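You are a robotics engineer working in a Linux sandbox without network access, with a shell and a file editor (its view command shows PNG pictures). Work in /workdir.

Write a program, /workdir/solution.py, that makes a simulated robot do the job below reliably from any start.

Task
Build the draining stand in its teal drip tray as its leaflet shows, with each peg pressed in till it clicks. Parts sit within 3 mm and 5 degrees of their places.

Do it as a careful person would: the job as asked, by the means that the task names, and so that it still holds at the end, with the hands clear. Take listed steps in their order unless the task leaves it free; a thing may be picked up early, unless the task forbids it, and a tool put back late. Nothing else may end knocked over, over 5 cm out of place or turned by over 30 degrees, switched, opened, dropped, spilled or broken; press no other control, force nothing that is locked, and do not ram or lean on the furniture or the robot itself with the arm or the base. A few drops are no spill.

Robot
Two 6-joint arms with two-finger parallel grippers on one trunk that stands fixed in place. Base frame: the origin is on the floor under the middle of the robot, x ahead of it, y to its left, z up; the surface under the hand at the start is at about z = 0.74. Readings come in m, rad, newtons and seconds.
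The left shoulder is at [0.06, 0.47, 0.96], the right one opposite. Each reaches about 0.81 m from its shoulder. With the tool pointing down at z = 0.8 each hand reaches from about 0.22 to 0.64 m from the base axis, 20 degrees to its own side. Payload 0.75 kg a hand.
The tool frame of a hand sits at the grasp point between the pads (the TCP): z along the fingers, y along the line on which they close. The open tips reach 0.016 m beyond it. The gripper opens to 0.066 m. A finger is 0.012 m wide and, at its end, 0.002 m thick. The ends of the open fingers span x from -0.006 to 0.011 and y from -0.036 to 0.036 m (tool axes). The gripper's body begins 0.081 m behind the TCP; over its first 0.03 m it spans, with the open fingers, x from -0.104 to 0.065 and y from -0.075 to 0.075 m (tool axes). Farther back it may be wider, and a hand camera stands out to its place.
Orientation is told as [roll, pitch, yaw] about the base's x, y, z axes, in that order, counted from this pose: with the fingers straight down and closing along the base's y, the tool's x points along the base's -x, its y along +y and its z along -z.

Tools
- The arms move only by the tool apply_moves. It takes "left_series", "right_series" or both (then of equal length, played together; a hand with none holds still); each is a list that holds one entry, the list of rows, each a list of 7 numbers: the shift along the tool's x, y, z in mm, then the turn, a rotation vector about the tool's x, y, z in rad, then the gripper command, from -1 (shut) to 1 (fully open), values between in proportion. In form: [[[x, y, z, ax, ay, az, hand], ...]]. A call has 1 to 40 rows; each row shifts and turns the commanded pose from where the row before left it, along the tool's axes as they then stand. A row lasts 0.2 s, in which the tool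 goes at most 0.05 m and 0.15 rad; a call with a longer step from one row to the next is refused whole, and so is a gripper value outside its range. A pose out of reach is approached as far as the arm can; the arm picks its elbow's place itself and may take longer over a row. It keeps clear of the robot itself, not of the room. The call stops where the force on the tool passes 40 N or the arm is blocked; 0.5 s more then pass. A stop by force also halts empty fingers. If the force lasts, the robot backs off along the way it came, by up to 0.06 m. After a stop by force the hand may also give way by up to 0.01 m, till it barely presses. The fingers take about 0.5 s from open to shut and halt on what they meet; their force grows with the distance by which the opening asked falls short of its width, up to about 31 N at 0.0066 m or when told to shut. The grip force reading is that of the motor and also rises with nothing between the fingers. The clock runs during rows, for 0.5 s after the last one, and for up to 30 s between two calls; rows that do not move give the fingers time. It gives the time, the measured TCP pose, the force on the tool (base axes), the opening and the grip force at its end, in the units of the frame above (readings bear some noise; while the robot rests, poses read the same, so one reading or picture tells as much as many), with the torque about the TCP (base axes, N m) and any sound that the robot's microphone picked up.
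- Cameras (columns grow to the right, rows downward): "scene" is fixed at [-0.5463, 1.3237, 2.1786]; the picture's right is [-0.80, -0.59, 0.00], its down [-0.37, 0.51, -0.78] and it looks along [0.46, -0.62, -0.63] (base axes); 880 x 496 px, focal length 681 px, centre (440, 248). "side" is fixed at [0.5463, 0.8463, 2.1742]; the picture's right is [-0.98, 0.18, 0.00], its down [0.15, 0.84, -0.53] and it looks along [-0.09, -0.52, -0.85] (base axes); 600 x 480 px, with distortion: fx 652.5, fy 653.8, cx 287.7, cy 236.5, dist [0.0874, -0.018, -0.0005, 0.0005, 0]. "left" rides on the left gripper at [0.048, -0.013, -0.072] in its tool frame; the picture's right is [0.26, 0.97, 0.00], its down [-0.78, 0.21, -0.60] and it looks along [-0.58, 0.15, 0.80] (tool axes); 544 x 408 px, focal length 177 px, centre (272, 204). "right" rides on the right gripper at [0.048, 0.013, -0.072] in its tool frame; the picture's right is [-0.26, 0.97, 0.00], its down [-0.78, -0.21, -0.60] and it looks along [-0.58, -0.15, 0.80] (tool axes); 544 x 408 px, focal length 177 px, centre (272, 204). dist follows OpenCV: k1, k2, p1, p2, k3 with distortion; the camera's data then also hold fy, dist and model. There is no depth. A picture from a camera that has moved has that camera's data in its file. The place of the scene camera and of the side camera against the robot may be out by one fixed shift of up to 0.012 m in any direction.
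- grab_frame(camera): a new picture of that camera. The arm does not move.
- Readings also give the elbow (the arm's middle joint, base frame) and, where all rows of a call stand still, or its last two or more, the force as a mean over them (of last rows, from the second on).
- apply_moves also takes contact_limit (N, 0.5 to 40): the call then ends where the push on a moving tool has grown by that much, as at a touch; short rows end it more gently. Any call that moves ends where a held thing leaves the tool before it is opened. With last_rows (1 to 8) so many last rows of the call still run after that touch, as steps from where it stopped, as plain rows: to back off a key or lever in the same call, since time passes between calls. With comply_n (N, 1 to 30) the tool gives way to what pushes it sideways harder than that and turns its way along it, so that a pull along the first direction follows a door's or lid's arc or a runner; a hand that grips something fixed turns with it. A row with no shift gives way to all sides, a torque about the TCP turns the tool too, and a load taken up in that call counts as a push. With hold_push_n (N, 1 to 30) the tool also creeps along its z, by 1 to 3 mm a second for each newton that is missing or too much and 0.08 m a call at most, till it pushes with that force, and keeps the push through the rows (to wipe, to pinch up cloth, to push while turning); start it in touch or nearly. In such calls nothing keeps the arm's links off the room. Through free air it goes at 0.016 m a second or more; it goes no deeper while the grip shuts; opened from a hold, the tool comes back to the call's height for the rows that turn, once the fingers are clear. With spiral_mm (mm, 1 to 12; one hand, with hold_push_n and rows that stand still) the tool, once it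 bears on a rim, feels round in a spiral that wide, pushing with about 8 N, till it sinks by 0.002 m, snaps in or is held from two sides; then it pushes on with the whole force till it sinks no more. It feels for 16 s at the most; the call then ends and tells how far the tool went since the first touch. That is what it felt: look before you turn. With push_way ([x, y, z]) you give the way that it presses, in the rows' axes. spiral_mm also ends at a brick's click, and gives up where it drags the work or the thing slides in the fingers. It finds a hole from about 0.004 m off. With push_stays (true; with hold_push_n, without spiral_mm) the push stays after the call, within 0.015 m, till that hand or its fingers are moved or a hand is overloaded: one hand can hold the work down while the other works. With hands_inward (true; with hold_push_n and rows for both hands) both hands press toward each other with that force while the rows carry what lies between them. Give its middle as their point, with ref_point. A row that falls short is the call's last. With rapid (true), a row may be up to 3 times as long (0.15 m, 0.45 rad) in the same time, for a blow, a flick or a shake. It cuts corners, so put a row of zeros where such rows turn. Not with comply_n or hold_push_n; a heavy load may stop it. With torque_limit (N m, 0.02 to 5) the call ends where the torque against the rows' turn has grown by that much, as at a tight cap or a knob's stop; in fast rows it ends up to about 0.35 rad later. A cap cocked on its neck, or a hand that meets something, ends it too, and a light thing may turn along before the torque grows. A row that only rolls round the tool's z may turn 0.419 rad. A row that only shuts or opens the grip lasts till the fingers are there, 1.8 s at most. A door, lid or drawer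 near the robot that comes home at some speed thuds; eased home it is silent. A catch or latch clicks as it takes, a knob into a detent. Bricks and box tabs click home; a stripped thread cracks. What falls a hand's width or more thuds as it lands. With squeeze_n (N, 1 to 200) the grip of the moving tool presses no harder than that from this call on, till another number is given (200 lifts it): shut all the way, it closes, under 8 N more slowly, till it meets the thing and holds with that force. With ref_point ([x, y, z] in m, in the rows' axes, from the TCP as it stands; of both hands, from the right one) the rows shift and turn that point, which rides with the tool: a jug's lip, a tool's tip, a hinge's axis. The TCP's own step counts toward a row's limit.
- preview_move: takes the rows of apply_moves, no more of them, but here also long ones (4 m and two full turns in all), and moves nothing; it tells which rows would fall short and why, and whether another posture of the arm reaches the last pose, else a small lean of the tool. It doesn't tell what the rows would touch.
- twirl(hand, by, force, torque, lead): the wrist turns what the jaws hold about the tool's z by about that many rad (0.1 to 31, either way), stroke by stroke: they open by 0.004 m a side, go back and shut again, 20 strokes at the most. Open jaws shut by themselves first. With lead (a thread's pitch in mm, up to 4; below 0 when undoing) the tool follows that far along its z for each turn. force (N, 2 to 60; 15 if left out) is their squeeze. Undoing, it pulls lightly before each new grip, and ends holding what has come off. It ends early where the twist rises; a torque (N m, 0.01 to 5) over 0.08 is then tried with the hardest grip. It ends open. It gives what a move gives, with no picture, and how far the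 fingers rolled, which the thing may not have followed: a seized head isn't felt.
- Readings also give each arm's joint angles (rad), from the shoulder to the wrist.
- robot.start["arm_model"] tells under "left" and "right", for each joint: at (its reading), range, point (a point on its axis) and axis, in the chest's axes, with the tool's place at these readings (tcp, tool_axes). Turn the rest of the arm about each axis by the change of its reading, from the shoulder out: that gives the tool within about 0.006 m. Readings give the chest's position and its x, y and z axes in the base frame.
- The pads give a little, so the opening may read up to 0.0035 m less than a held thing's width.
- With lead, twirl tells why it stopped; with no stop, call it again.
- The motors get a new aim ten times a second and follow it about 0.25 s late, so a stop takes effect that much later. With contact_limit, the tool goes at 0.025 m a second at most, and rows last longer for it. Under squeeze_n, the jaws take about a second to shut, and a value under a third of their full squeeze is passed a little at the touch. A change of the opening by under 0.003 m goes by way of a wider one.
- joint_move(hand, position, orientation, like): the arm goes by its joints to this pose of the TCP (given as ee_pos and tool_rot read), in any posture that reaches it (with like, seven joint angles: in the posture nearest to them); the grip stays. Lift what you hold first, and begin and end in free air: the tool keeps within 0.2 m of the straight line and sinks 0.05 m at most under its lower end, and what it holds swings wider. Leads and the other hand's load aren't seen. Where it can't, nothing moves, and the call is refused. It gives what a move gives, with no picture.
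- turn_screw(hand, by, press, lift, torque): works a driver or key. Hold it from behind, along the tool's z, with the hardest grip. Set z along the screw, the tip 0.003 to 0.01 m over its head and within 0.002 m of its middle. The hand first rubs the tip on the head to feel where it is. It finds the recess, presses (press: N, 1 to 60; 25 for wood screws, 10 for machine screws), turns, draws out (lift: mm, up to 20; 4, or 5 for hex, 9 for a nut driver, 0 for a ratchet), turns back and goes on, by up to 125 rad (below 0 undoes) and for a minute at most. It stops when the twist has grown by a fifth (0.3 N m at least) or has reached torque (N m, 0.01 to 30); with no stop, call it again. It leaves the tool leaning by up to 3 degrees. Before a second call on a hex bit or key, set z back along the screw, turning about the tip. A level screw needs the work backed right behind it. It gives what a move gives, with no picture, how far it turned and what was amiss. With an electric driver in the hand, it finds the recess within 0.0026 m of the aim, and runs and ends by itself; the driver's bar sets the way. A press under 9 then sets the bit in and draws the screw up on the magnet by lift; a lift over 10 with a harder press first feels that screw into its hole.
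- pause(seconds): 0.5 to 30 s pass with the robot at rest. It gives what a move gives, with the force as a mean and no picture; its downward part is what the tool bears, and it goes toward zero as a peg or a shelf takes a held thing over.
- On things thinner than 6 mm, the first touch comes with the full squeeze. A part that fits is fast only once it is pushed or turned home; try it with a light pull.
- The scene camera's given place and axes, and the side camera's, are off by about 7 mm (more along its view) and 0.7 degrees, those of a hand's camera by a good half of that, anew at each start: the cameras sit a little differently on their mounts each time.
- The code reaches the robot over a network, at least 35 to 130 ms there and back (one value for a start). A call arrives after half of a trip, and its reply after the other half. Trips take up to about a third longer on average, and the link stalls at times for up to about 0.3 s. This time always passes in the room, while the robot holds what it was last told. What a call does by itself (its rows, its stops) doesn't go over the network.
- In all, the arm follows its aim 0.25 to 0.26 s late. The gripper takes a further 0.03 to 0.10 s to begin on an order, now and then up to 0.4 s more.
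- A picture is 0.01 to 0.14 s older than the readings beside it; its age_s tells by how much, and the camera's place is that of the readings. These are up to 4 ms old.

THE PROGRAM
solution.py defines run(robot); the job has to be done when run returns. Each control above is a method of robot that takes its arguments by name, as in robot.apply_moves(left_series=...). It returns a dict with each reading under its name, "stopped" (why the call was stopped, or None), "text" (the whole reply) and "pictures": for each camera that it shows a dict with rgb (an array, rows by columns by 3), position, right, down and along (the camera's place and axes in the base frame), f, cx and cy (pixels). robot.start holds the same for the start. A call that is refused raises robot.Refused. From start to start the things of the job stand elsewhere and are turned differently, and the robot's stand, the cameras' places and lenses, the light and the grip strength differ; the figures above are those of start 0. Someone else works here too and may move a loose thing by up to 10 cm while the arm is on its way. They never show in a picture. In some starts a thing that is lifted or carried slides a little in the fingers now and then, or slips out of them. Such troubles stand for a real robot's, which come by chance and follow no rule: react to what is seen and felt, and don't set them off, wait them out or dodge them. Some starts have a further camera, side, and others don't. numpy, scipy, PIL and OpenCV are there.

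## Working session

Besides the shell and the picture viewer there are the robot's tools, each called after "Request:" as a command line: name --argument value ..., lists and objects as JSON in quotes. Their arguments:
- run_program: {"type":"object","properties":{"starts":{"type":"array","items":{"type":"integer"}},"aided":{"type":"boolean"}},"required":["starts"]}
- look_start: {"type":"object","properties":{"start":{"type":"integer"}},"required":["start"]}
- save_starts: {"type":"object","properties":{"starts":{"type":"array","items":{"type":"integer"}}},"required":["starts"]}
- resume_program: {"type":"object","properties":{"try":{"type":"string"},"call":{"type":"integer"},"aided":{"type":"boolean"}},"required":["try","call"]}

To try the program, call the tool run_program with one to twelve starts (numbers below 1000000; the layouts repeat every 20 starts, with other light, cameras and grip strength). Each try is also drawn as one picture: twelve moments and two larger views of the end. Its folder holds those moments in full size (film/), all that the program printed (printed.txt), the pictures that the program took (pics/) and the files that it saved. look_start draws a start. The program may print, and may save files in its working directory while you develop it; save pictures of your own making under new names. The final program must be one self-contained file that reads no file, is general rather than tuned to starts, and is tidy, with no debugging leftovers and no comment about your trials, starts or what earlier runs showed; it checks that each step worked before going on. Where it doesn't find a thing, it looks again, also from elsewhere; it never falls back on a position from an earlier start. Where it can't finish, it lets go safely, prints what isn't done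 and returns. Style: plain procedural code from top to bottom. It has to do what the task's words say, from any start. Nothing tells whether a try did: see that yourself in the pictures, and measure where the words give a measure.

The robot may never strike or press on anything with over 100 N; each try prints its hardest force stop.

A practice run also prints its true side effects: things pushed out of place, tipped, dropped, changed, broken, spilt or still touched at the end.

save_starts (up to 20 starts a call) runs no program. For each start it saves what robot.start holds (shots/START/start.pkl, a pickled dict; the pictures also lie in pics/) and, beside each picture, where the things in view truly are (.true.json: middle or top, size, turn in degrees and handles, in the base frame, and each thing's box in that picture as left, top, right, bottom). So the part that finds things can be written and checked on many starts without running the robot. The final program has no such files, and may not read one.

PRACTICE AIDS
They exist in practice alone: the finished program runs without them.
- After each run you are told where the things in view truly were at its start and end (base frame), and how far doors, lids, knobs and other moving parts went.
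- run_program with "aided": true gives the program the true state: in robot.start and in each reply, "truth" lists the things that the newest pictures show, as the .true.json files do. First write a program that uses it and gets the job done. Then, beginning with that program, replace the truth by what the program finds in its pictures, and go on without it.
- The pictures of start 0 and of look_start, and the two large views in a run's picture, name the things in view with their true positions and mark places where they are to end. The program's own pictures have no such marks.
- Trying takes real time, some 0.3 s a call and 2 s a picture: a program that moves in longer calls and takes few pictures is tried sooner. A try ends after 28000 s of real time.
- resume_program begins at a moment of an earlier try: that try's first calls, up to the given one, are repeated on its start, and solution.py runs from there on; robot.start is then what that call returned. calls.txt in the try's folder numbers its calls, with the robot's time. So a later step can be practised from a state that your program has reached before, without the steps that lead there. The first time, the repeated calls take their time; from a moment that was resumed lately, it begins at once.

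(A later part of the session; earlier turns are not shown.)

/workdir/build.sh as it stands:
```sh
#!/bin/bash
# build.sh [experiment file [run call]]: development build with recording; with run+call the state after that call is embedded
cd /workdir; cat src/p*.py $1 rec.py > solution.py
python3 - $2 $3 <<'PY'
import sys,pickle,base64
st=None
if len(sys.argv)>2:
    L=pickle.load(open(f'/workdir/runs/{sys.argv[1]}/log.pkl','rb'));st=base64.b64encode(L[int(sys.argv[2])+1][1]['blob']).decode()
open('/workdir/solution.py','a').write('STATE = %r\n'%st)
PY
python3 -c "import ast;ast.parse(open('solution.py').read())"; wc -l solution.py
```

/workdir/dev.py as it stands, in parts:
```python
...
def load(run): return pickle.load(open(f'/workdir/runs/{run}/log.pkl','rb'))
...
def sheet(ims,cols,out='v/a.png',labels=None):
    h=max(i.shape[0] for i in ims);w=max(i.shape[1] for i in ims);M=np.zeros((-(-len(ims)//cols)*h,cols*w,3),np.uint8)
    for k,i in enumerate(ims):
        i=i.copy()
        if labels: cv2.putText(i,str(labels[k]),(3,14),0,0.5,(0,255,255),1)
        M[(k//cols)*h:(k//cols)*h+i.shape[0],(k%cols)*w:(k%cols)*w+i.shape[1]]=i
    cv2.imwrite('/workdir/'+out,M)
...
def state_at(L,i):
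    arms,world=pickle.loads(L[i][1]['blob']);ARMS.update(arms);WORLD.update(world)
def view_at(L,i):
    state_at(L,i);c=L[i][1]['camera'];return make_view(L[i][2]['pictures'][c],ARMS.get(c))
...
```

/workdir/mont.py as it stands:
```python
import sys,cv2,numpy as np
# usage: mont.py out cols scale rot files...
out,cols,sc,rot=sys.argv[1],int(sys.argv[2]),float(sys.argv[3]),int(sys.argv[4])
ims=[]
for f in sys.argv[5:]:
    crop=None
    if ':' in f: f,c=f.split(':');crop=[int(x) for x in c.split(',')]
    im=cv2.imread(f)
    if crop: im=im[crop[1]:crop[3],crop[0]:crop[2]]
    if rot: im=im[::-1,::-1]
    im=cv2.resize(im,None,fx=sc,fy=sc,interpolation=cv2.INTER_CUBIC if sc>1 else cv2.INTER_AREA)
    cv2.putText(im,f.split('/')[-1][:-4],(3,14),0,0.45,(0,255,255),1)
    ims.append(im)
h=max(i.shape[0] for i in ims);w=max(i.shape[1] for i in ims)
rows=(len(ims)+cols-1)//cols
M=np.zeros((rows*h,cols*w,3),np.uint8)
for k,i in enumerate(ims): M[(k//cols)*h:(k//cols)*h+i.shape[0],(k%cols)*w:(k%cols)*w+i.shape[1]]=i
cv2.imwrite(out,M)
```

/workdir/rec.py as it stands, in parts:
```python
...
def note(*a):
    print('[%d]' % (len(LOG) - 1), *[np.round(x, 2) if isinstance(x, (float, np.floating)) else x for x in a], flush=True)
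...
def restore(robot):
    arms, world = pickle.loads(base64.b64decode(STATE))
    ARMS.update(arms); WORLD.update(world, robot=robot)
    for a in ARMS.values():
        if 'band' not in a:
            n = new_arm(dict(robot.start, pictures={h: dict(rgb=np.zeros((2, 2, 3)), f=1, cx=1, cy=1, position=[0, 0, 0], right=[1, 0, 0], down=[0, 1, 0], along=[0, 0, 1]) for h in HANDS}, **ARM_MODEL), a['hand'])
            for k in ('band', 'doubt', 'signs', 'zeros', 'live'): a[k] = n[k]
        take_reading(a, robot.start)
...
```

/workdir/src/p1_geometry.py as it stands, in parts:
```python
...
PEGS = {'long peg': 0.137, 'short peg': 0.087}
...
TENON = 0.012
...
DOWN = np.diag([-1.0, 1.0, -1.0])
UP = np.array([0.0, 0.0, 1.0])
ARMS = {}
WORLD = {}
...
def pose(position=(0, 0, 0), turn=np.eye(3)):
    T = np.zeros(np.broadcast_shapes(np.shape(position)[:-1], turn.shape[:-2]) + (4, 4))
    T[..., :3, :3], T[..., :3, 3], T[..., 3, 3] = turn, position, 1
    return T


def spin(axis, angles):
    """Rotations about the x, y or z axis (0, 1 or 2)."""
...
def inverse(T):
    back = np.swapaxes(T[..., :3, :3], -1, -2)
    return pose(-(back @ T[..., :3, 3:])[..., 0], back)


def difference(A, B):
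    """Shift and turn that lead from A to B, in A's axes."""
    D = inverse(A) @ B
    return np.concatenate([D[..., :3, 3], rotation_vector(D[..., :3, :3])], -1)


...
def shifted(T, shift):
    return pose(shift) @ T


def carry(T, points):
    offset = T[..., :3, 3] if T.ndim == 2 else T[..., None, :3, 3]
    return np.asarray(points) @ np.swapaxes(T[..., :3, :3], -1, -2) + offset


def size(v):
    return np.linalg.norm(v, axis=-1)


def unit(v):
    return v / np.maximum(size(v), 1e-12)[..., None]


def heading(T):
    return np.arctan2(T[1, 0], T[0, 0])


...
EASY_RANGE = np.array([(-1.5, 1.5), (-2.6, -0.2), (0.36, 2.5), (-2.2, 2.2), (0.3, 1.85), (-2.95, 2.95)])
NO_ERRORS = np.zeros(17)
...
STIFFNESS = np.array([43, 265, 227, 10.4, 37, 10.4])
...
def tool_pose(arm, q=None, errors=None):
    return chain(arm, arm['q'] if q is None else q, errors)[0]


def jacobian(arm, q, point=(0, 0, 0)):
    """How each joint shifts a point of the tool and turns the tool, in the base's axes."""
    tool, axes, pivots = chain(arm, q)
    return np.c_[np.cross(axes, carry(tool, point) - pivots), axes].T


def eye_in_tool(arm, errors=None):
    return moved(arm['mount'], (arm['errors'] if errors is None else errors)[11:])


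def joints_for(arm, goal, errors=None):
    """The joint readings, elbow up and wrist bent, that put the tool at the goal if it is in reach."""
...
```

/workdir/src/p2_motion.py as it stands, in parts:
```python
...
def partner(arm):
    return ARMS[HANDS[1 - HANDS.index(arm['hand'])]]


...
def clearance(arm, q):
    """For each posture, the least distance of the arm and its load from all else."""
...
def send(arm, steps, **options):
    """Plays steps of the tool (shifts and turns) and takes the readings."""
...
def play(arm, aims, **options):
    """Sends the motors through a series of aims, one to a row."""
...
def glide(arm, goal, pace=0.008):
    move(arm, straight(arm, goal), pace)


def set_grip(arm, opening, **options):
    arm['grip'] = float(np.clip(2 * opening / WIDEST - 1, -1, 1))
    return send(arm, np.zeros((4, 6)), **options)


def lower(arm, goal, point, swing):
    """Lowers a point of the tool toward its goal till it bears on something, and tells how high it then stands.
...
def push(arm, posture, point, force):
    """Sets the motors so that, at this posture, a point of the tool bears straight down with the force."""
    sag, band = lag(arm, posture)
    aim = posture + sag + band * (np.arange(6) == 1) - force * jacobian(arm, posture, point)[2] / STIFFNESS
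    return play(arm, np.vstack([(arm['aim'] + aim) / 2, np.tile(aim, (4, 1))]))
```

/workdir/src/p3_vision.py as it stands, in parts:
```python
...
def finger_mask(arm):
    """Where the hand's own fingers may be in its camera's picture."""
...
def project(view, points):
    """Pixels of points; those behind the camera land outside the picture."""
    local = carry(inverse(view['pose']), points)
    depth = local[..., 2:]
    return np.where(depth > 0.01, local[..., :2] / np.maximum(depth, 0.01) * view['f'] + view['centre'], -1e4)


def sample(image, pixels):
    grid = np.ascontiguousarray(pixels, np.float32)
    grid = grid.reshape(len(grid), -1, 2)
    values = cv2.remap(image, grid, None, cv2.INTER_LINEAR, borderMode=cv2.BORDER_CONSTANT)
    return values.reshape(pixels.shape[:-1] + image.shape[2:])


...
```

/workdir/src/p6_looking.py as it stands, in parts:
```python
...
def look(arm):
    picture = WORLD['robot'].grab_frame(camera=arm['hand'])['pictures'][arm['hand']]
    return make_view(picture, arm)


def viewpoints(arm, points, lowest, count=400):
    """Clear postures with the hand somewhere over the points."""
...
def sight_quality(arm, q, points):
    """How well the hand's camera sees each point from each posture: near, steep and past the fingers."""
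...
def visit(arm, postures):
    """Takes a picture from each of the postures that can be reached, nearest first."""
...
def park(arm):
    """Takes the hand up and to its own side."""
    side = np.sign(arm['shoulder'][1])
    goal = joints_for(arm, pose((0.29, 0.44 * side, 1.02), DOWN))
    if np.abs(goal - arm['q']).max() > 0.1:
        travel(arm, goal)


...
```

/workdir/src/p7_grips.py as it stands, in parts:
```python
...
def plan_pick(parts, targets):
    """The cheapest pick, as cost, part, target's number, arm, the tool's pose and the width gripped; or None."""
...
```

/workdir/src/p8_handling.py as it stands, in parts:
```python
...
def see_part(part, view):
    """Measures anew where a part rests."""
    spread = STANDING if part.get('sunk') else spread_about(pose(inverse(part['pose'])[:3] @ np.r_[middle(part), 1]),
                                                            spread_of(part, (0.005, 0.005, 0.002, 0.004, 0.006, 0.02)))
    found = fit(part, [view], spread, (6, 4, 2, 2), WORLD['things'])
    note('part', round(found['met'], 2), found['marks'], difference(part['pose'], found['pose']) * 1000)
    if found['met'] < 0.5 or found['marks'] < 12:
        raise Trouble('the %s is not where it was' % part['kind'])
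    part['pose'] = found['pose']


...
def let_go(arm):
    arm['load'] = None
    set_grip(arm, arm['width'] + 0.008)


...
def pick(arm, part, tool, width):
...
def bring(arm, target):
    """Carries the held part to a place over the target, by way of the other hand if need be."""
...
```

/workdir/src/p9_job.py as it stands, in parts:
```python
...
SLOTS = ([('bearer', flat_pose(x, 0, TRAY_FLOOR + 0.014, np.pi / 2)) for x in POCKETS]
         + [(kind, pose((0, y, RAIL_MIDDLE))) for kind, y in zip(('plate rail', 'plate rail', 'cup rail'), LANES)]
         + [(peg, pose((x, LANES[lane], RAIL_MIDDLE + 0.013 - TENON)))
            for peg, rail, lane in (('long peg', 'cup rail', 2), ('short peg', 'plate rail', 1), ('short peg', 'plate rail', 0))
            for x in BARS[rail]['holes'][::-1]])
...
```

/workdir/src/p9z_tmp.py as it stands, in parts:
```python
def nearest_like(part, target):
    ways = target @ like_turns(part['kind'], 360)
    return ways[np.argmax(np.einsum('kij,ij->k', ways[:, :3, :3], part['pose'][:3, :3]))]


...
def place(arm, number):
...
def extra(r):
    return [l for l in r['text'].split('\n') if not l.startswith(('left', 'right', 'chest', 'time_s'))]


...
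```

```bash
cd /workdir && sed -i "s/if found\['met'\] < 0.5 or found\['marks'\] < 12:/if found['met'] < 0.5 or found['marks'] < 6:/" src/p8_handling.py && cat > e10.py <<'E'


def close_look(arm, point, count):
    q = viewpoints(arm, point[None] + np.array([(-0.06, -0.06, 0), (0.06, 0.06, 0)]), 0.80, 3000)
    eyes = tool_pose(arm, q) @ eye_in_tool(arm)
    rays = eyes[:, :3, 3] - point
    shown = sight_quality(arm, q, point[None])[:, 0] > 0
    worth = shown * np.sqrt(1 - unit(rays)[:, 2] ** 2) ** 3 / size(rays)
    best = np.argsort(-worth)[:count]
    note('views', size(rays[best]) * 1000, np.degrees(np.arcsin(unit(rays[best])[:, 2])))
    return list(visit(arm, q[best]))


def run(robot):
    restore(robot)
    np.set_printoptions(formatter={'float': lambda x: '%5.1f' % x})
    number = 9
    targets = {number: WORLD['tray']['pose'] @ SLOTS[number][1]}
    WORLD['jm'] = 0
    cost, part, number, arm, tool, width = plan_pick([t for t in WORLD['things'] if t['kind'] == 'short peg' and 'seat' not in t], targets)
    pick(arm, part, tool, width)
    arm = bring(arm, targets[number])
    place(arm, number)
    close_look(arm, carry(part['pose'], (0, 0, TENON)), 3)
E
./build.sh e10.py 028_start0 28
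```

```text
1569 solution.py
```

Request:
resume_program --try "028_start0" --call 229

```text
start 0: the program ran to its end; ended at 629 s after 61 calls; force stops 0; side effects: none; picture: runs/030_start0/film.png
truly, at the start (base frame, m): drip tray middle [0.436, -0.051, 0.747], turned -86.0 degrees; cross bearer middle [0.56, 0.228, 0.762], turned -18.0 degrees; cross bearer middle [0.534, 0.152, 0.762], turned 177.0 degrees; plate rail middle [0.46, 0.355, 0.761], turned 0.0 degrees; plate rail middle [0.516, 0.453, 0.753], turned 7.0 degrees; cup rail middle [0.46, 0.305, 0.761], turned 0.0 degrees; short peg middle [0.358, -0.33, 0.793], turned -97.0 degrees; short peg middle [0.352, -0.375, 0.793], turned -97.0 degrees; short peg middle [0.405, -0.335, 0.793], turned -97.0 degrees; short peg middle [0.4, -0.381, 0.793], turned -97.0 degrees; short peg middle [0.453, -0.341, 0.793], turned -97.0 degrees; short peg middle [0.448, -0.386, 0.793], turned -97.0 degrees; short peg middle [0.501, -0.346, 0.793], turned -97.0 degrees; short peg middle [0.495, -0.392, 0.793], turned -97.0 degrees; long peg middle [0.548, -0.352, 0.818], turned -97.0 degrees; long peg middle [0.543, -0.398, 0.818], turned -97.0 degrees
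truly, at the end (base frame, m): drip tray middle [0.436, -0.052, 0.747], turned -86.0 degrees; cross bearer middle [0.429, 0.053, 0.759], turned 4.0 degrees; cross bearer middle [0.444, -0.157, 0.759], turned 4.0 degrees; plate rail middle [0.375, -0.057, 0.77], turned 94.0 degrees; plate rail middle [0.437, -0.052, 0.77], turned 94.0 degrees; cup rail middle [0.499, -0.048, 0.77], turned 94.0 degrees; short peg middle [0.435, -0.03, 0.814], turned 45.0 degrees; short peg middle [0.352, -0.375, 0.793], turned -97.0 degrees; short peg middle [0.405, -0.335, 0.793], turned -97.0 degrees; short peg middle [0.4, -0.381, 0.793], turned -97.0 degrees; short peg middle [0.453, -0.341, 0.793], turned -97.0 degrees; short peg middle [0.448, -0.386, 0.793], turned -97.0 degrees; short peg middle [0.501, -0.346, 0.793], turned -97.0 degrees; short peg middle [0.495, -0.392, 0.793], turned -97.0 degrees; long peg middle [0.548, -0.352, 0.818], turned -97.0 degrees; long peg middle [0.543, -0.398, 0.818], turned -97.0 degrees
[4] part 0.89 18 [  0.5  -1.1   1.6  -2.8   3.8  -0.0]
[5] miss [ -0.5   1.4   0.6  -2.1   0.7  -0.9]
[6] part 0.78 14 [ -0.3   1.8  -2.3  -0.5   2.1  -0.0]
[7] miss [  0.1  -0.2  -1.3   0.2  -2.5   4.0]
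[8] part 0.87 13 [  0.0  -0.2  -1.2   0.3  -2.9  -0.0]
[9] closed 11.3 of 13.0
[11] load [0.65, 0.53, 0.6, 0.64, 0.3, 0.5, 0.65] 16 [  0.9  -0.2   0.7   0.1   2.1   0.4]
[14] load [0.88, 0.65, 0.66, 0.82, 0.73, 0.77, 0.92] 26 [  0.2   0.0   0.4  -0.7  -1.4  -0.2]
[14] stand 0.88 506 [ -0.3   0.4   0.6  -1.6   1.3  -2.4]
[14] OFF [  0.7   2.6  50.0   4.6  -0.2   0.3]
[16] load [0.75, 0.5, 0.54, 0.69, 0.63, 0.73, 0.86] 28 [ -0.0  -0.1   0.8   4.4   1.4  -0.3]
[16] stand 0.88 469 [ -0.1   0.1   0.2  -1.1   1.3   0.2]
[16] OFF [ -1.4   0.3  25.6   2.2   2.4  -1.8]
[22]   HEIGHT [  1.4  -2.2   9.0  -5.9  -7.7  -2.9] F [  1.0   1.0   1.7]
[32]   HEIGHT [ -0.0  -1.3  -2.9  -8.9  -1.0  -2.1] F [  1.8   3.5   4.3]
[33] 3 [ -0.6   0.2  -3.0  -3.9   4.0  -0.0] F [ -1.0   0.8   2.4] []
[34] 6 [ -1.0   1.0  -3.1  -1.1   6.0   1.7] F [  1.0   1.4   5.4] []
[35] 9 [ -1.3   1.5  -3.2   0.7   7.3   2.7] F [  3.2   3.9   8.1] []
[36] 12 [ -2.2   2.6  -3.4   4.0  11.1   4.3] F [  5.4   6.1  12.3] []
[38] lean -0.98
[45] top 0.91
[46] 5 [ -0.3   1.0  -1.0   2.0  -4.5  -5.5] F [ -6.4  -6.2   4.5] []
[47] 10 [ -0.9   2.5  -0.8  -4.7  -7.7  -7.7] F [ -1.7  -2.8   9.1] []
[48] 15 [ -1.8   4.4  -0.7 -13.3 -11.7 -10.9] F [  4.8   3.4  16.0] []
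[49] 20 [ -3.8   6.0  -0.7 -18.6 -19.0 -14.6] F [  4.8   4.4  19.3] []
[50] 25 [ -8.1   9.2  -0.7 -26.1 -33.3 -20.3] F [  0.4   0.4  23.5] []
[51] 30 [-10.5  11.2  -0.5 -32.5 -41.9 -22.6] F [  1.2  -0.2  27.8] []
[54] stand 0.86 463 [  0.0  -0.1   0.6  -1.5   1.4  -0.4]
[54] part 0.79 19 [  0.0  -1.2   0.1  -1.4  -2.0   0.0]
[54] views [186.5 140.4 207.1] [ 16.0  32.2  18.0]
cpu 19 calls 63 pictures 10
```

```bash
cd /workdir && cat > cl.py <<'E'
from dev import *
# cl.py RUN cols scale half calls... : raw crops round the last placed peg's shoulder, with model marks
L=load(sys.argv[1]);sc=float(sys.argv[3]);hw=int(sys.argv[4]);ims=[];cs=list(map(int,sys.argv[5:]))
for c in cs:
    v=view_at(L,c);pg=[t for t in WORLD['things'] if t['kind'] in PEGS and 'seat' in t][-1]
    p=project(v,carry(pg['pose'],[(0,0,0.03)]))[0].astype(int)
    im=np.pad(L[c][2]['pictures'][L[c][1]['camera']]['rgb'],((hw,hw),(hw,hw),(0,0)))[p[1]:p[1]+2*hw,p[0]:p[0]+2*hw][:,:,::-1]
    im=cv2.resize(im,None,fx=sc,fy=sc,interpolation=cv2.INTER_CUBIC)
    up=project(v,carry(pg['pose'],[(0,0,0.06)]))[0]-p
    ang=np.degrees(np.arctan2(up[0],-up[1]))
    im=cv2.warpAffine(im,cv2.getRotationMatrix2D((im.shape[1]/2,im.shape[0]/2),ang,1),im.shape[1::-1],flags=cv2.INTER_CUBIC)
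    ims.append(im)
sheet(ims,int(sys.argv[2]),labels=cs)
E
python3 -c "
import pickle
L=pickle.load(open('runs/030_start0/log.pkl','rb'));print([i for i,l in enumerate(L) if l[0]=='grab_frame'])"; python3 cl.py 030_start0 3 5 55 56 58 61 || true
```

```text
[4, 6, 8, 11, 14, 16, 54, 56, 59, 61]Traceback (most recent call last):
  File "/workdir/cl.py", line 5, in <module>
    v=view_at(L,c);pg=[t for t in WORLD['things'] if t['kind'] in PEGS and 'seat' in t][-1]
  File "/workdir/dev.py", line 60, in view_at
    state_at(L,i);c=L[i][1]['camera'];return make_view(L[i][2]['pictures'][c],ARMS.get(c))
                    ~~~~~~~^^^^^^^^^^
KeyError: 'camera'
```

```bash
cd /workdir && python3 cl.py 030_start0 3 5 55 56 59 61
```

```text
(no output)
```

View /workdir/v/a.png

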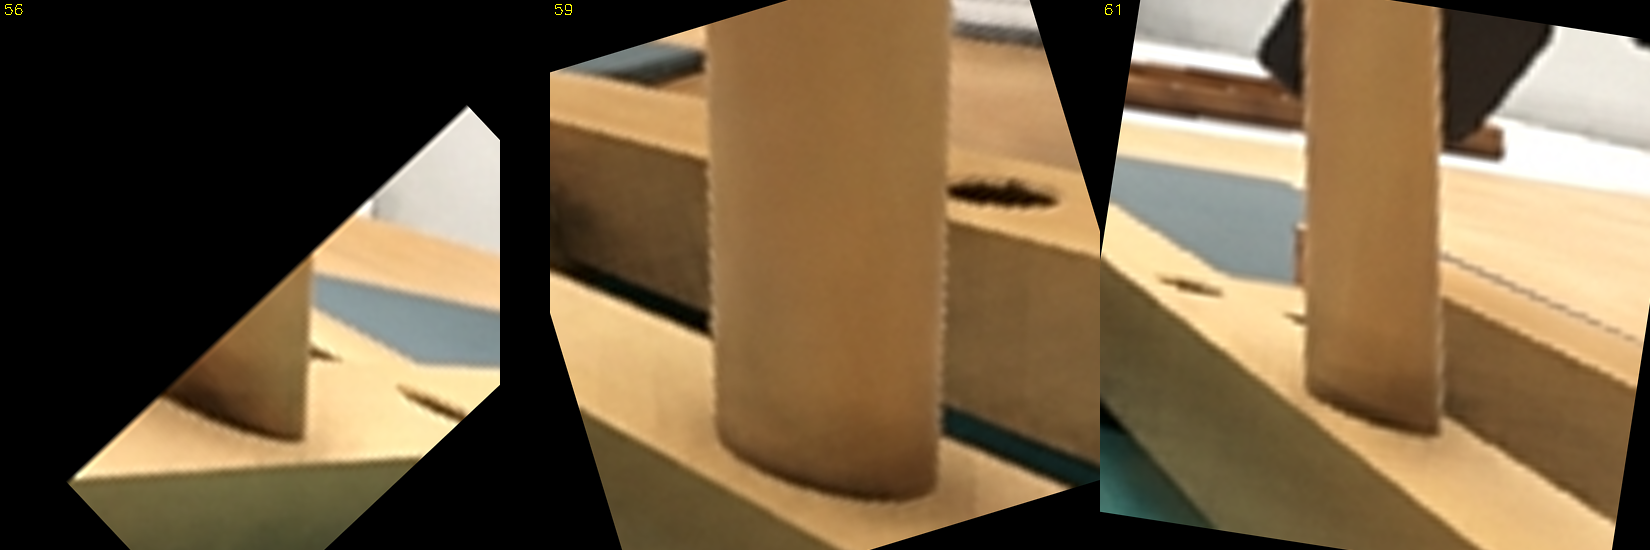

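```bash
cd /workdir && tail -n 66 runs/030_start0/calls.txt | cut -c1-110 | head -45; python3 - <<'E'
from dev import *
L=load('030_start0')
for i in (32,33,36,45,46,47,48,49,50,51):
    state_at(L,i+1);a=ARMS['right'];T=tool_pose(a)
    print(i,L[i][0],carry(T,(0.0025,0,0.016))*1000,a['q'],L[i][2]['right_mean force'] if 'right_mean force' in L[i][2] else '',L[i][2]['right_grasp_force'],L[i][2]['right_grip_width'])
print(T)
E
```

```text
225 459.3 s apply_moves
226 462.9 s apply_moves
227 465.3 s apply_moves
228 468.5 s apply_moves
229 468.6 s grab_frame
230 483.2 s apply_moves
231 484.6 s apply_moves
232 489.6 s apply_moves
233 489.7 s grab_frame
234 492.2 s apply_moves
235 492.2 s grab_frame
236 494.9 s apply_moves
237 495.0 s grab_frame
238 496.6 s apply_moves
239 499.8 s apply_moves
240 499.9 s grab_frame
241 509.5 s apply_moves
242 511.1 s apply_moves
243 511.2 s grab_frame
244 514.3 s apply_moves
245 514.4 s grab_frame
246 518.3 s apply_moves
247 521.7 s apply_moves
248 525.0 s apply_moves
249 528.4 s apply_moves
250 531.8 s apply_moves
251 535.1 s apply_moves
252 537.1 s apply_moves
253 540.5 s apply_moves
254 543.9 s apply_moves
255 547.2 s apply_moves
256 550.6 s apply_moves
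257 554.0 s apply_moves
258 557.4 s apply_moves
259 560.7 s apply_moves
260 564.1 s apply_moves
261 567.5 s apply_moves
262 569.1 s apply_moves
263 570.6 s apply_moves
264 572.2 s apply_moves
265 573.8 s apply_moves
266 575.4 s apply_moves
267 576.9 s apply_moves
268 579.9 s apply_moves
269 581.3 s apply_moves
32 apply_moves [438.8  -33.15 824.67] [ 0.82 -0.58  0.89  0.12  1.11  2.49]  31.2 0.0113
33 apply_moves [438.24 -34.23 824.64] [ 0.82 -0.58  0.89  0.11  1.11  2.49] [-0.51, 0.14, 2.65] 30.9 0.0113
36 apply_moves [437.89 -36.49 824.2 ] [ 0.82 -0.58  0.89  0.11  1.12  2.49] [4.78, 6.21, 11.65] 31.3 0.0113
45 apply_moves [438.67 -31.78 859.67] [ 0.82 -0.62  0.84  0.12  1.19  2.5 ] [0.58, 0.51, 5.98] 0.0 0.0052
46 apply_moves [438.4  -34.19 859.69] [ 0.82 -0.61  0.83  0.11  1.21  2.5 ] [-6.78, -7.26, 3.81] 0.1 0.0052
47 apply_moves [439.79 -35.07 859.39] [ 0.82 -0.61  0.83  0.1   1.21  2.5 ] [-2.48, -2.55, 8.85] 0.1 0.0052
48 apply_moves [441.39 -36.28 859.09] [ 0.82 -0.61  0.83  0.09  1.21  2.5 ] [3.07, 3.27, 15.14] 0.4 0.0056
49 apply_moves [442.64 -38.55 858.77] [ 0.82 -0.61  0.83  0.08  1.21  2.5 ] [4.28, 4.5, 19.46] 1.7 0.0058
50 apply_moves [444.91 -43.3  858.04] [ 0.82 -0.61  0.83  0.07  1.22  2.49] [0.98, 0.3, 23.4] 2.4 0.0061
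51 apply_moves [446.45 -45.98 857.43] [ 0.82 -0.61  0.83  0.06  1.22  2.49] [1.1, 0.27, 27.44] 3.5 0.0064
[[ 0.17  0.98  0.06  0.45]
 [ 0.98 -0.18  0.13 -0.05]
 [ 0.13  0.04 -0.99  0.87]
 [ 0.    0.    0.    1.  ]]
```

```bash
cd /workdir && cat > e11.py <<'E'


def run(robot):
    restore(robot)
    np.set_printoptions(formatter={'float': lambda x: '%5.1f' % x})
    arm = ARMS['right']; part = arm['load']
    target = nearest_like(part, WORLD['tray']['pose'] @ SLOTS[9][1])
    def show(tag, r):
        note(tag, difference(target, part['pose']) * 1000, 'F', np.array(r.get('right_mean force', r['right_force'])), r['right_grasp_force'], extra(r))
    base = arm['q'].copy()
    tip = arm['hold'][:3, 3]
    show('p8', push(arm, base, tip, 10))
    # twist both ways under the push
    for turn in (-0.4, -0.4, -0.4, -0.4, 0.4, 0.4, 0.4, 0.4):
        steps = np.zeros((6, 6)); steps[:, 5] = turn / 6
        axis = arm['hold'][:3, 2]
        T0 = tool_pose(arm, arm['aim'], NO_ERRORS)
        qs = [joints_for(arm, T0 @ arm['hold'] @ pose(turn=spin(2, -turn * k / 6)) @ inverse(arm['hold']), NO_ERRORS) for k in range(1, 7)]
        show('twist', play(arm, np.array(qs)))
    for F in (12, 15, 18, 21, 24):
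        show(F, push(arm, base, tip, F))
    show('pause', robot.pause(seconds=4))
    show('p0', push(arm, base, tip, 0))
    r = send(arm, np.zeros((5, 6)), hold_push_n=25, spiral_mm=1, push_way=[0, 0, 1]); show('spiral', r)
    arm['aim'] = arm['q'].copy()
    look(arm)
    glide(arm, shifted(tool_pose(arm), 0.03 * UP))
    look(arm)
E
./build.sh e11.py 030_start0 32
```

```text
1573 solution.py
```

Request:
resume_program --try "030_start0" --call 261

```text
start 0: the program ran to its end; ended at 619 s after 20 calls; force stops 0; side effects: drain peg0 is still touched; picture: runs/031_start0/film.png
truly, at the start (base frame, m): drip tray middle [0.436, -0.051, 0.747], turned -86.0 degrees; cross bearer middle [0.56, 0.228, 0.762], turned -18.0 degrees; cross bearer middle [0.534, 0.152, 0.762], turned 177.0 degrees; plate rail middle [0.46, 0.355, 0.761], turned 0.0 degrees; plate rail middle [0.516, 0.453, 0.753], turned 7.0 degrees; cup rail middle [0.46, 0.305, 0.761], turned 0.0 degrees; short peg middle [0.358, -0.33, 0.793], turned -97.0 degrees; short peg middle [0.352, -0.375, 0.793], turned -97.0 degrees; short peg middle [0.405, -0.335, 0.793], turned -97.0 degrees; short peg middle [0.4, -0.381, 0.793], turned -97.0 degrees; short peg middle [0.453, -0.341, 0.793], turned -97.0 degrees; short peg middle [0.448, -0.386, 0.793], turned -97.0 degrees; short peg middle [0.501, -0.346, 0.793], turned -97.0 degrees; short peg middle [0.495, -0.392, 0.793], turned -97.0 degrees; long peg middle [0.548, -0.352, 0.818], turned -97.0 degrees; long peg middle [0.543, -0.398, 0.818], turned -97.0 degrees
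truly, at the end (base frame, m): drip tray middle [0.436, -0.052, 0.747], turned -86.0 degrees; cross bearer middle [0.429, 0.053, 0.759], turned 4.0 degrees; cross bearer middle [0.445, -0.156, 0.759], turned 4.0 degrees; plate rail middle [0.375, -0.056, 0.77], turned 94.0 degrees; plate rail middle [0.438, -0.052, 0.77], turned 94.0 degrees; cup rail middle [0.499, -0.047, 0.77], turned 94.0 degrees; short peg middle [0.439, -0.028, 0.841], turned 47.0 degrees; short peg middle [0.352, -0.375, 0.793], turned -97.0 degrees; short peg middle [0.405, -0.335, 0.793], turned -97.0 degrees; short peg middle [0.4, -0.381, 0.793], turned -97.0 degrees; short peg middle [0.453, -0.341, 0.793], turned -97.0 degrees; short peg middle [0.448, -0.386, 0.793], turned -97.0 degrees; short peg middle [0.501, -0.346, 0.793], turned -97.0 degrees; short peg middle [0.495, -0.392, 0.793], turned -97.0 degrees; long peg middle [0.548, -0.352, 0.818], turned -97.0 degrees; long peg middle [0.543, -0.398, 0.818], turned -97.0 degrees
[1] p8 [ -0.3  -1.6  -3.0 -10.4   5.9   3.6] F [  0.4   1.5  11.1] 31.1 []
[2] twist [  0.0   0.2  -2.9  -2.3  13.9 400.1] F [ -4.8  -4.1  11.0] 30.6 []
[3] twist [ -0.4   0.5  -3.1   6.3  18.6 800.3] F [ -6.8  -5.7  11.4] 30.9 []
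[4] twist [ -0.7   0.9  -2.9   1.5  17.4 1191.2] F [ -5.8  -5.9   9.4] 30.9 []
[5] twist [ -1.6   1.1  -3.5  12.9  19.4 1589.0] F [ -7.1  -6.3   9.5] 31.2 []
[6] twist [ -1.8   1.3  -4.3   8.7  19.6 1214.9] F [  7.4   7.1  12.1] 30.9 []
[7] twist [ -1.7   1.0  -3.9   0.6  17.4 812.6] F [  6.3   7.4  11.9] 31.0 []
[8] twist [ -1.6   0.5  -4.2  -2.6   6.3 411.9] F [  4.6   6.4  11.7] 31.3 []
[9] twist [ -1.1   0.3  -4.2  -5.5   6.9   9.0] F [  5.6   6.1  11.1] 30.9 []
[10] 12 [ -1.3   0.4  -4.3  -9.2  13.3   7.5] F [  1.7   2.7  11.9] 31.6 []
[11] 15 [ -1.8   1.5  -4.5  -4.9  16.0   7.9] F [ -0.2   0.7  13.1] 30.5 []
[12] 18 [ -2.2   2.3  -5.7  -2.0  18.0   9.7] F [  1.8   2.7  15.5] 31.4 []
[13] 21 [ -4.2   5.7 -10.3  10.0  25.6  12.1] F [  3.8   5.1  15.7] 31.2 []
[14] 24 [ -5.7   8.7 -15.8  21.6  35.8  16.9] F [  1.8   2.9  15.1] 30.9 []
[15] pause [ -5.7   8.7 -15.8  21.6  35.8  16.9] F [  2.1   3.2  15.3] 31.0 []
[16] p0 [ -2.5   7.4 -14.3  17.5   2.2  -3.1] F [ -3.0  -4.5  -2.8] 31.0 []
[17] spiral [  1.6  -5.7 -18.7 -41.9 -14.0  -9.3] F [ -2.8  -2.0   9.0] 31.6 ['the right tool went since the first touch: [0.0002, 0.0003, -0.0023]']
cpu 0 calls 22 pictures 2
```

```bash
cd /workdir && cat > e11.py <<'E'


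def run(robot):
    restore(robot)
    np.set_printoptions(formatter={'float': lambda x: '%5.1f' % x})
    arm = ARMS['right']; part = arm['load']
    target = nearest_like(part, WORLD['tray']['pose'] @ SLOTS[9][1])
    let_go(arm)
    tips = pose((0.0025, 0, 0.016))
    top = pose(carry(target, (0, 0, PEGS[part['kind']])), spin(2, heading(tool_pose(arm)) + np.pi) @ DOWN)
    glide(arm, shifted(tool_pose(arm), 0.045 * UP))
    set_grip(arm, 0.002)
    glide(arm, shifted(top, 0.012 * UP) @ inverse(tips))
    part.update(pose=target, sunk=True)
    look(arm)
    glide(arm, shifted(top, 0.004 * UP) @ inverse(tips))
    note('top', lower(arm, top, tips, (0, 0, 0)) * 1000)
    base = arm['q'].copy()
    total = np.zeros(3)
    for F in (4, 6, 8, 10, 12, 14, 16, 18, 20, 22, 24, 26, 28, 30, 32, 34, 36, 38, 38, 38):
        off = (tool_pose(arm) @ tips)[:3, 3] - top[:3, 3]
        off[2] = 0
        total += off
        side = -(off * (F / 0.075) * 1.0 + total * 150)
        J = jacobian(arm, base, tips[:3, 3])[:3]
        r = push(arm, base + J.T @ side / STIFFNESS, tips[:3, 3], F)
        note(F, ((tool_pose(arm) @ tips)[:3, 3] - top[:3, 3]) * 1000, 'side', side, 'F', np.array(r['right_mean force']), extra(r))
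    look(arm)
    r = robot.pause(seconds=5); note(extra(r))
    push(arm, base, tips[:3, 3], 0)
    glide(arm, shifted(tool_pose(arm), 0.03 * UP))
    look(arm)
E
./build.sh e11.py 030_start0 32
```

```text
1577 solution.py
```

Request:
resume_program --try "030_start0" --call 261

```text
start 0: the program ran to its end; ended at 617 s after 27 calls; force stops 1, the hardest at 40 N; side effects: none; picture: runs/032_start0/film.png
truly, at the start (base frame, m): drip tray middle [0.436, -0.051, 0.747], turned -86.0 degrees; cross bearer middle [0.56, 0.228, 0.762], turned -18.0 degrees; cross bearer middle [0.534, 0.152, 0.762], turned 177.0 degrees; plate rail middle [0.46, 0.355, 0.761], turned 0.0 degrees; plate rail middle [0.516, 0.453, 0.753], turned 7.0 degrees; cup rail middle [0.46, 0.305, 0.761], turned 0.0 degrees; short peg middle [0.358, -0.33, 0.793], turned -97.0 degrees; short peg middle [0.352, -0.375, 0.793], turned -97.0 degrees; short peg middle [0.405, -0.335, 0.793], turned -97.0 degrees; short peg middle [0.4, -0.381, 0.793], turned -97.0 degrees; short peg middle [0.453, -0.341, 0.793], turned -97.0 degrees; short peg middle [0.448, -0.386, 0.793], turned -97.0 degrees; short peg middle [0.501, -0.346, 0.793], turned -97.0 degrees; short peg middle [0.495, -0.392, 0.793], turned -97.0 degrees; long peg middle [0.548, -0.352, 0.818], turned -97.0 degrees; long peg middle [0.543, -0.398, 0.818], turned -97.0 degrees
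truly, at the end (base frame, m): drip tray middle [0.436, -0.052, 0.747], turned -86.0 degrees; cross bearer middle [0.429, 0.052, 0.759], turned 4.0 degrees; cross bearer middle [0.445, -0.157, 0.759], turned 4.0 degrees; plate rail middle [0.375, -0.057, 0.77], turned 94.0 degrees; plate rail middle [0.437, -0.053, 0.77], turned 94.0 degrees; cup rail middle [0.499, -0.048, 0.77], turned 94.0 degrees; short peg middle [0.436, -0.03, 0.814], turned 44.0 degrees; short peg middle [0.352, -0.375, 0.793], turned -97.0 degrees; short peg middle [0.405, -0.335, 0.793], turned -97.0 degrees; short peg middle [0.4, -0.381, 0.793], turned -97.0 degrees; short peg middle [0.453, -0.341, 0.793], turned -97.0 degrees; short peg middle [0.448, -0.386, 0.793], turned -97.0 degrees; short peg middle [0.501, -0.346, 0.793], turned -97.0 degrees; short peg middle [0.495, -0.392, 0.793], turned -97.0 degrees; long peg middle [0.548, -0.352, 0.818], turned -97.0 degrees; long peg middle [0.543, -0.398, 0.818], turned -97.0 degrees
 0.95
[10] 4 [  1.4   2.5   0.8] side [ -0.2  -0.4  -0.0] F [ -8.2  -9.2   7.5] []
[11] 6 [  2.3   2.2   0.7] side [ -0.4  -0.9  -0.0] F [ -3.0  -3.4  10.3] []
[12] 8 [  1.4   2.1   0.7] side [ -0.9  -1.2  -0.0] F [ -0.4  -0.2  13.0] []
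[13] 10 [  1.0   1.5   0.7] side [ -1.1  -1.6  -0.0] F [ -3.0  -1.8  14.0] []
[14] 12 [  1.1   1.9   0.6] side [ -1.2  -1.7  -0.0] F [  1.9   3.7  17.1] []
[15] 14 [  0.2   1.2   0.7] side [ -1.4  -2.1  -0.0] F [ -5.6  -5.0  17.4] []
[16] 16 [  0.4   0.8   0.7] side [ -1.3  -2.2  -0.0] F [ -4.0  -2.9  19.1] []
[17] 18 [  0.3   0.7   0.6] side [ -1.4  -2.3  -0.0] F [ -1.5  -0.6  21.2] []
[18] 20 [  0.2   0.5   0.4] side [ -1.4  -2.4  -0.0] F [ -3.8  -3.1  22.5] []
[19] 22 [  0.0   0.3   0.4] side [ -1.4  -2.4  -0.0] F [ -6.5  -6.1  24.0] []
[20] 24 [  0.8   1.6   0.3] side [ -1.4  -2.4  -0.0] F [  6.9   9.2  29.8] []
[21] 26 [  0.6   0.6   0.2] side [ -1.8  -3.1  -0.0] F [ -2.6  -0.9  29.0] []
[22] 28 [  0.0   0.8   0.1] side [ -1.8  -2.9  -0.0] F [  0.0   1.6  31.3] []
[23] 30 [ -0.7  -0.8   0.2] side [ -1.6  -3.1  -0.0] F [-10.1 -10.0  28.9] []
[24] 32 [ -0.4  -0.6   0.1] side [ -1.2  -2.3  -0.0] F [-10.7 -10.4  31.0] []
[25] 34 [  0.3   0.4   0.3] side [ -1.2  -2.3  -0.0] F [ -1.2  -0.1  36.0] []
[26] 36 [  0.2   0.3   0.2] side [ -1.6  -2.8  -0.0] F [  1.1   3.0  38.9] []
[27] apply_moves stopped: stopped in row 3 (right hand): the force on the tool passed its limit at 40 N (the readings are from after the stop); the commanded pose is now the measured one | ["right joints allow a turn about the tool's z of: [0.349, -5.585]", 'stops so far: 1, the hardest at 40 N', 'stopped in row 3 (right hand): the force on the tool passed its limit at 40 N (the readings are from after the stop); the commanded pose is now the measured one']
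Traceback (most recent call last):
  File "solution.py", line 1571, in run
    try: _run(Rec(robot))
         ~~~~^^^^^^^^^^^^
  File "solution.py", line 1529, in run
    r = push(arm, base + J.T @ side / STIFFNESS, tips[:3, 3], F)
  File "solution.py", line 472, in push
    return play(arm, np.vstack([(arm['aim'] + aim) / 2, np.tile(aim, (4, 1))]))
  File "solution.py", line 378, in play
    raise Trouble('the %s arm was stopped: %s' % (arm['hand'], reply['stopped']))
<run_path>.Trouble: the right arm was stopped: stopped in row 3 (right hand): the force on the tool passed its limit at 40 N (the readings are from after the stop); the commanded pose is now the measured one

cpu 0 calls 29 pictures 1
```

```bash
cd /workdir && ls -t v | head -40; grep -l leaf *.py | head; cat shots/0/pics/000_side.true.json | head -c 1500
```

```text
a.png
b.png
w_010_start35.pkl
o2.txt
o1.txt
w_010_start29.pkl
w_010_start34.pkl
w_010_start24.pkl
w_010_start33.pkl
w_008_start2.pkl
w_010_start32.pkl
w_008_start1.pkl
w_010_start31.pkl
w_008_start0.pkl
cal_004_start13.pkl
cal_004_start3.pkl
cal_004_start25.pkl
hull.pkl
cal_007_start25.pkl
t25.pkl
p25.pkl
w25.pkl
004_start25_ba.pkl
004_start25_m.pkl
side_16.png
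side_12.png
side_8.png
side_4.png
side_0.png
scene_16.png
scene_12.png
scene_8.png
scene_4.png
scene_0.png
solution.py
t10.py
t11.py
t14.py
{"time_s": 0.0, "things": [{"name": "drip tray", "centre": [0.436, -0.051, 0.747], "size": [0.29, 0.21, 0.014], "yaw": -86.0, "tilt": 0, "foot_top_z": [0.74, 0.754], "box": [216, 179, 320, 285]}, {"name": "cross bearer", "centre": [0.56, 0.228, 0.762], "size": [0.18, 0.02, 0.028], "yaw": -18.0, "tilt": 0, "foot_top_z": [0.748, 0.776], "box": [193, 322, 272, 344]}, {"name": "cross bearer", "centre": [0.534, 0.152, 0.762], "size": [0.18, 0.02, 0.028], "yaw": 177.0, "tilt": 0, "foot_top_z": [0.748, 0.776], "box": [201, 291, 278, 313]}, {"name": "plate rail", "centre": [0.46, 0.355, 0.761], "size": [0.266, 0.02, 0.026], "yaw": 0.0, "tilt": 0, "foot_top_z": [0.748, 0.774], "box": [225, 362, 345, 394]}, {"name": "plate rail", "centre": [0.516, 0.453, 0.753], "size": [0.266, 0.02, 0.026], "yaw": 7.0, "tilt": 0, "foot_top_z": [0.74, 0.766], "box": [205, 402, 328, 452]}, {"name": "cup rail", "centre": [0.46, 0.305, 0.761], "size": [0.266, 0.02, 0.026], "yaw": 0.0, "tilt": 0, "foot_top_z": [0.748, 0.774], "box": [222, 341, 340, 373]}, {"name": "short peg", "centre": [0.358, -0.33, 0.793], "size": [0.013, 0.013, 0.087], "yaw": -97.0, "tilt": 0, "foot_top_z": [0.75, 0.837], "box": [275, 120, 280, 141]}, {"name": "short peg", "centre": [0.352, -0.375, 0.793], "size": [0.013, 0.013, 0.087], "yaw": -97.0, "tilt": 0, "foot_top_z": [0.75, 0.837], "box": [274, 106, 279, 127]}, {"name": "short peg", "centre": [0.405, -0.335, 0.793], "size": [0.013, 0.013, 0.087], "yaw": -97.0, "tilt": 0, "foot_
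```

```bash
cd /workdir && ls v | grep -i -E "leaf|lf" ; ls runs/002_start0/pics runs/003_start3/pics | head -60; cat exp2.py | head -40
```

```text
runs/002_start0/pics:
000_left.json
000_left.png
000_right.json
000_right.png
000_scene.json
000_scene.png
000_side.json
000_side.png
003_left.json
003_left.png
005_left.json
005_left.png
008_left.json
008_left.png
010_left.json
010_left.png
012_left.json
012_left.png
014_left.json
014_left.png
017_left.json
017_left.png
019_left.json
019_left.png
021_left.json
021_left.png
023_left.json
023_left.png
029_left.json
029_left.png

runs/003_start3/pics:
000_left.json
000_left.png
000_right.json
000_right.png
000_scene.json
000_scene.png
000_side.json
000_side.png
def run(robot):
    robot=Rec(robot)
    try: main(robot)
    finally: robot.save()
def main(robot):
    r=robot.start
    for h,sy in (('left',1),('right',-1)):
        K=Kin(r['arm_model'][h] if 'arm_model' in r else robot.start['arm_model'][h],np.array(r['chest position']))
        cp=np.array([0.45,0.2*sy,0.95]);cR=rot_of([0,-0.2,-0.5*sy])
        r=robot.joint_move(hand=h,position=cp.tolist(),orientation=rpy_of(cR).tolist())
        print(r['text'][:600])
        q0=K.ik(cp,cR,np.array(r[h+'_joint angles'])[K.idx])
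        def goq(q,**k):
            nonlocal cp,cR
            p,R=K.fk(q)
            rows=rows_between(cp,cR,p,R,1.0)+[[0,0,0,0,0,0,1.0]]*3
            robot.tag=(h,q.copy())
            r=robot.apply_moves(**{h+'_series':[rows]})
            cp,cR=p,R
            qm=K.ik(*pose(r,h),q)
            print(h,np.round((q-q0)*1000,1),np.round((qm-q0)*1000,1),r.get(h+'_mean force'),r[h+'_ft_torque'])
        for j in range(6):
            st=[0.004,0.004,0.004,0.008,0.008,0.008][j]
            for k in [1,2,3,4,5,6,8,7,6,5,4,3,2,1,0,-2,-8,0]:
                q=q0.copy();q[j]+=k*st;goq(q)
        r=robot.start
```

```bash
cd /workdir && python3 mont.py v/a.png 3 1 1 runs/002_start0/pics/0{03,05,08,10,12,14,17,19,21}_left.png
```

```text
(no output)
```

View /workdir/v/a.png

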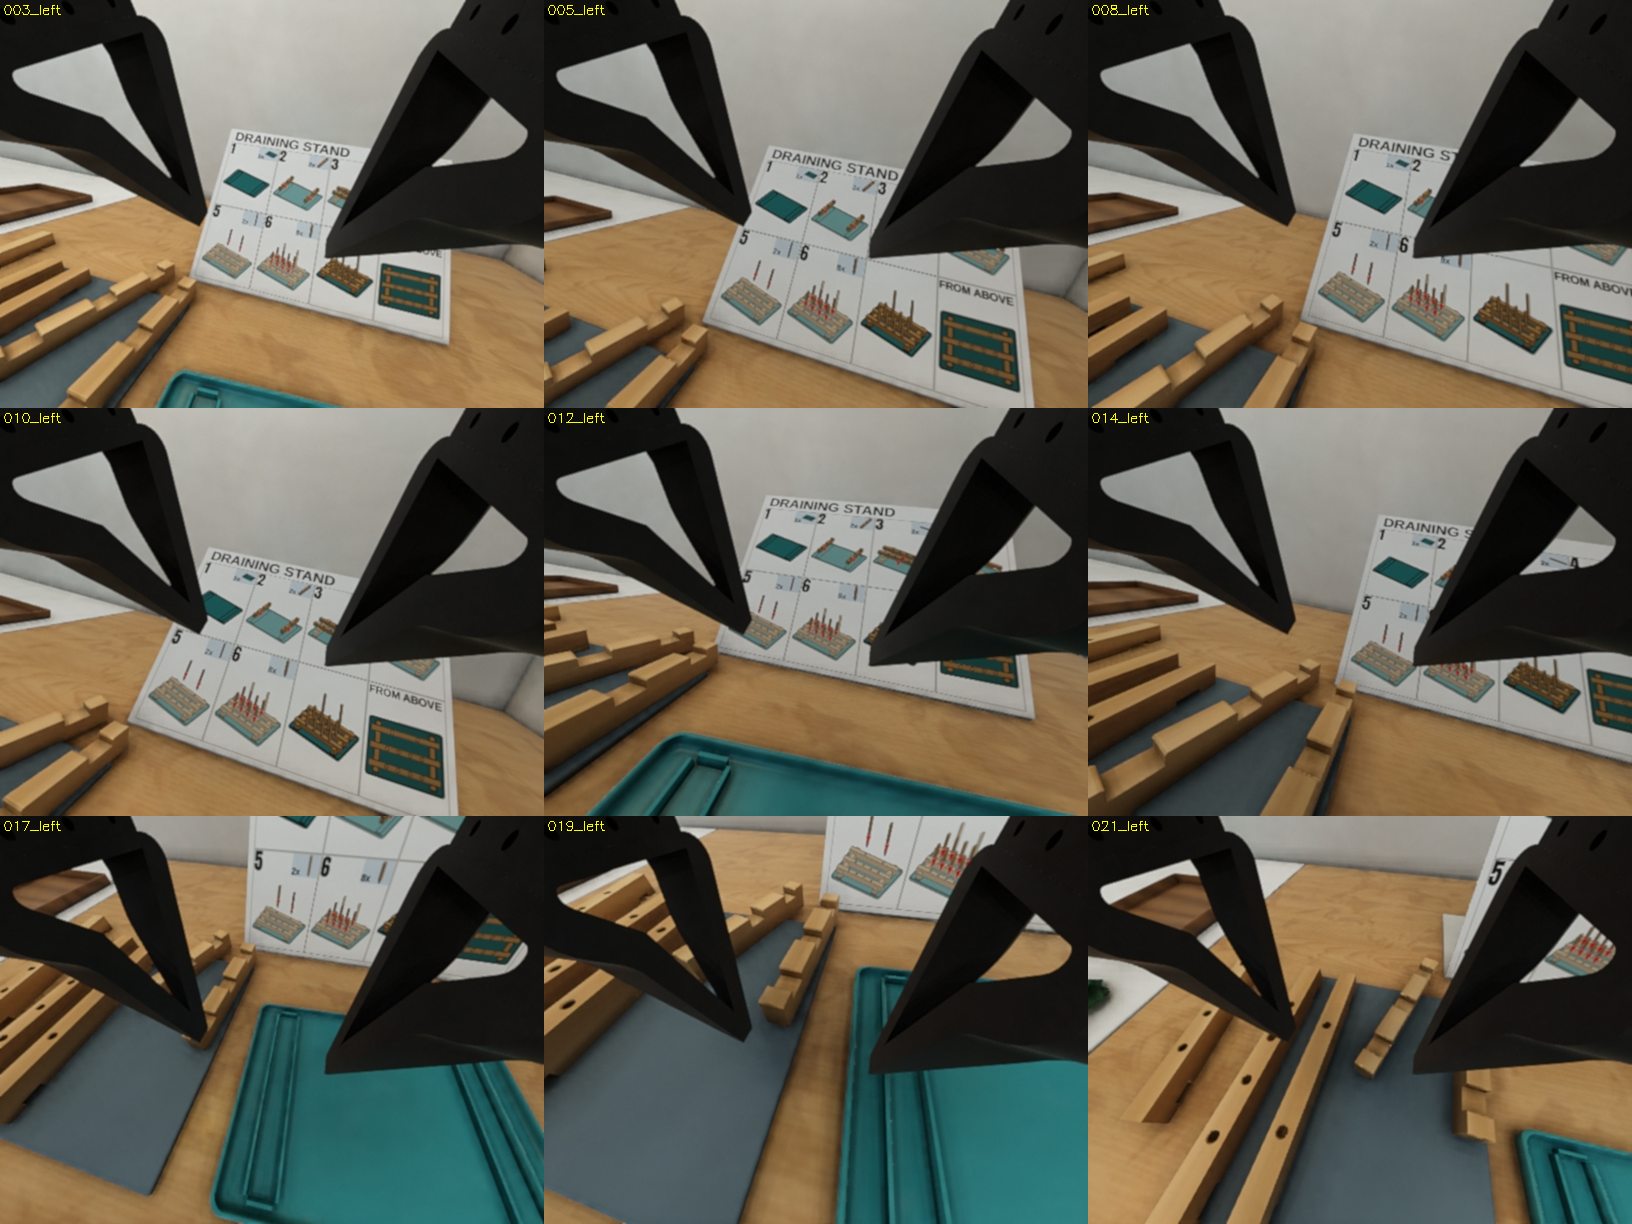

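```bash
cd /workdir && cat > e12.py <<'E'


def run(robot):
    restore(robot)
    leaflet = [t for t in WORLD['things'] if t['kind'] == 'leaflet'][0]
    chance = WORLD['chance']
    for hand, panels in (('left', ((0.155, 0.07), (0.052, 0.07), (0.052, 0.2))), ('right', ((-0.052, 0.07), (-0.155, 0.07), (-0.052, 0.2), (-0.155, 0.2)))):
        arm = ARMS[hand]
        park(partner(arm))
        set_grip(arm, 0.066)
        for y, z in panels:
            pts = carry(leaflet['pose'], [(0, y + a, z + b) for a in (-0.045, 0, 0.045) for b in (-0.05, 0, 0.05)])
            q = chance.uniform(EASY_RANGE[:, 0] + 0.05, EASY_RANGE[:, 1] - 0.05, (600000, 6))
            q[:, 0] = np.arctan2(*(pts[4] - arm['shoulder'])[1::-1]) + chance.uniform(-0.4, 0.4, len(q))
            q[:, 1] = chance.uniform(-1.5, -0.25, len(q))
            eyes = tool_pose(arm, q) @ eye_in_tool(arm)
            near = size(eyes[:, :3, 3] - pts[4]) < 0.17
            q, eyes = q[near], eyes[near]
            px = project(dict(arm['lens'], pose=eyes), pts)
            free = np.pad(~finger_mask(arm), 0).astype(np.float32)
            ok = (sample(free, px) > 0.99).all(1)
            rays = eyes[:, :3, 3] - pts[4]
            facing = -unit(rays) @ leaflet['pose'][:3, 0]
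            worth = ok * facing / size(rays) ** 2
            best = np.argsort(-worth)[:300]
            best = best[clearance(arm, q[best]) > 0.02]
            if len(best):
                note(y, z, size(rays[best[0]]), facing[best[0]])
                list(visit(arm, q[best[:1]]))
E
./build.sh e12.py 028_start0 28
```

```text
1574 solution.py
```

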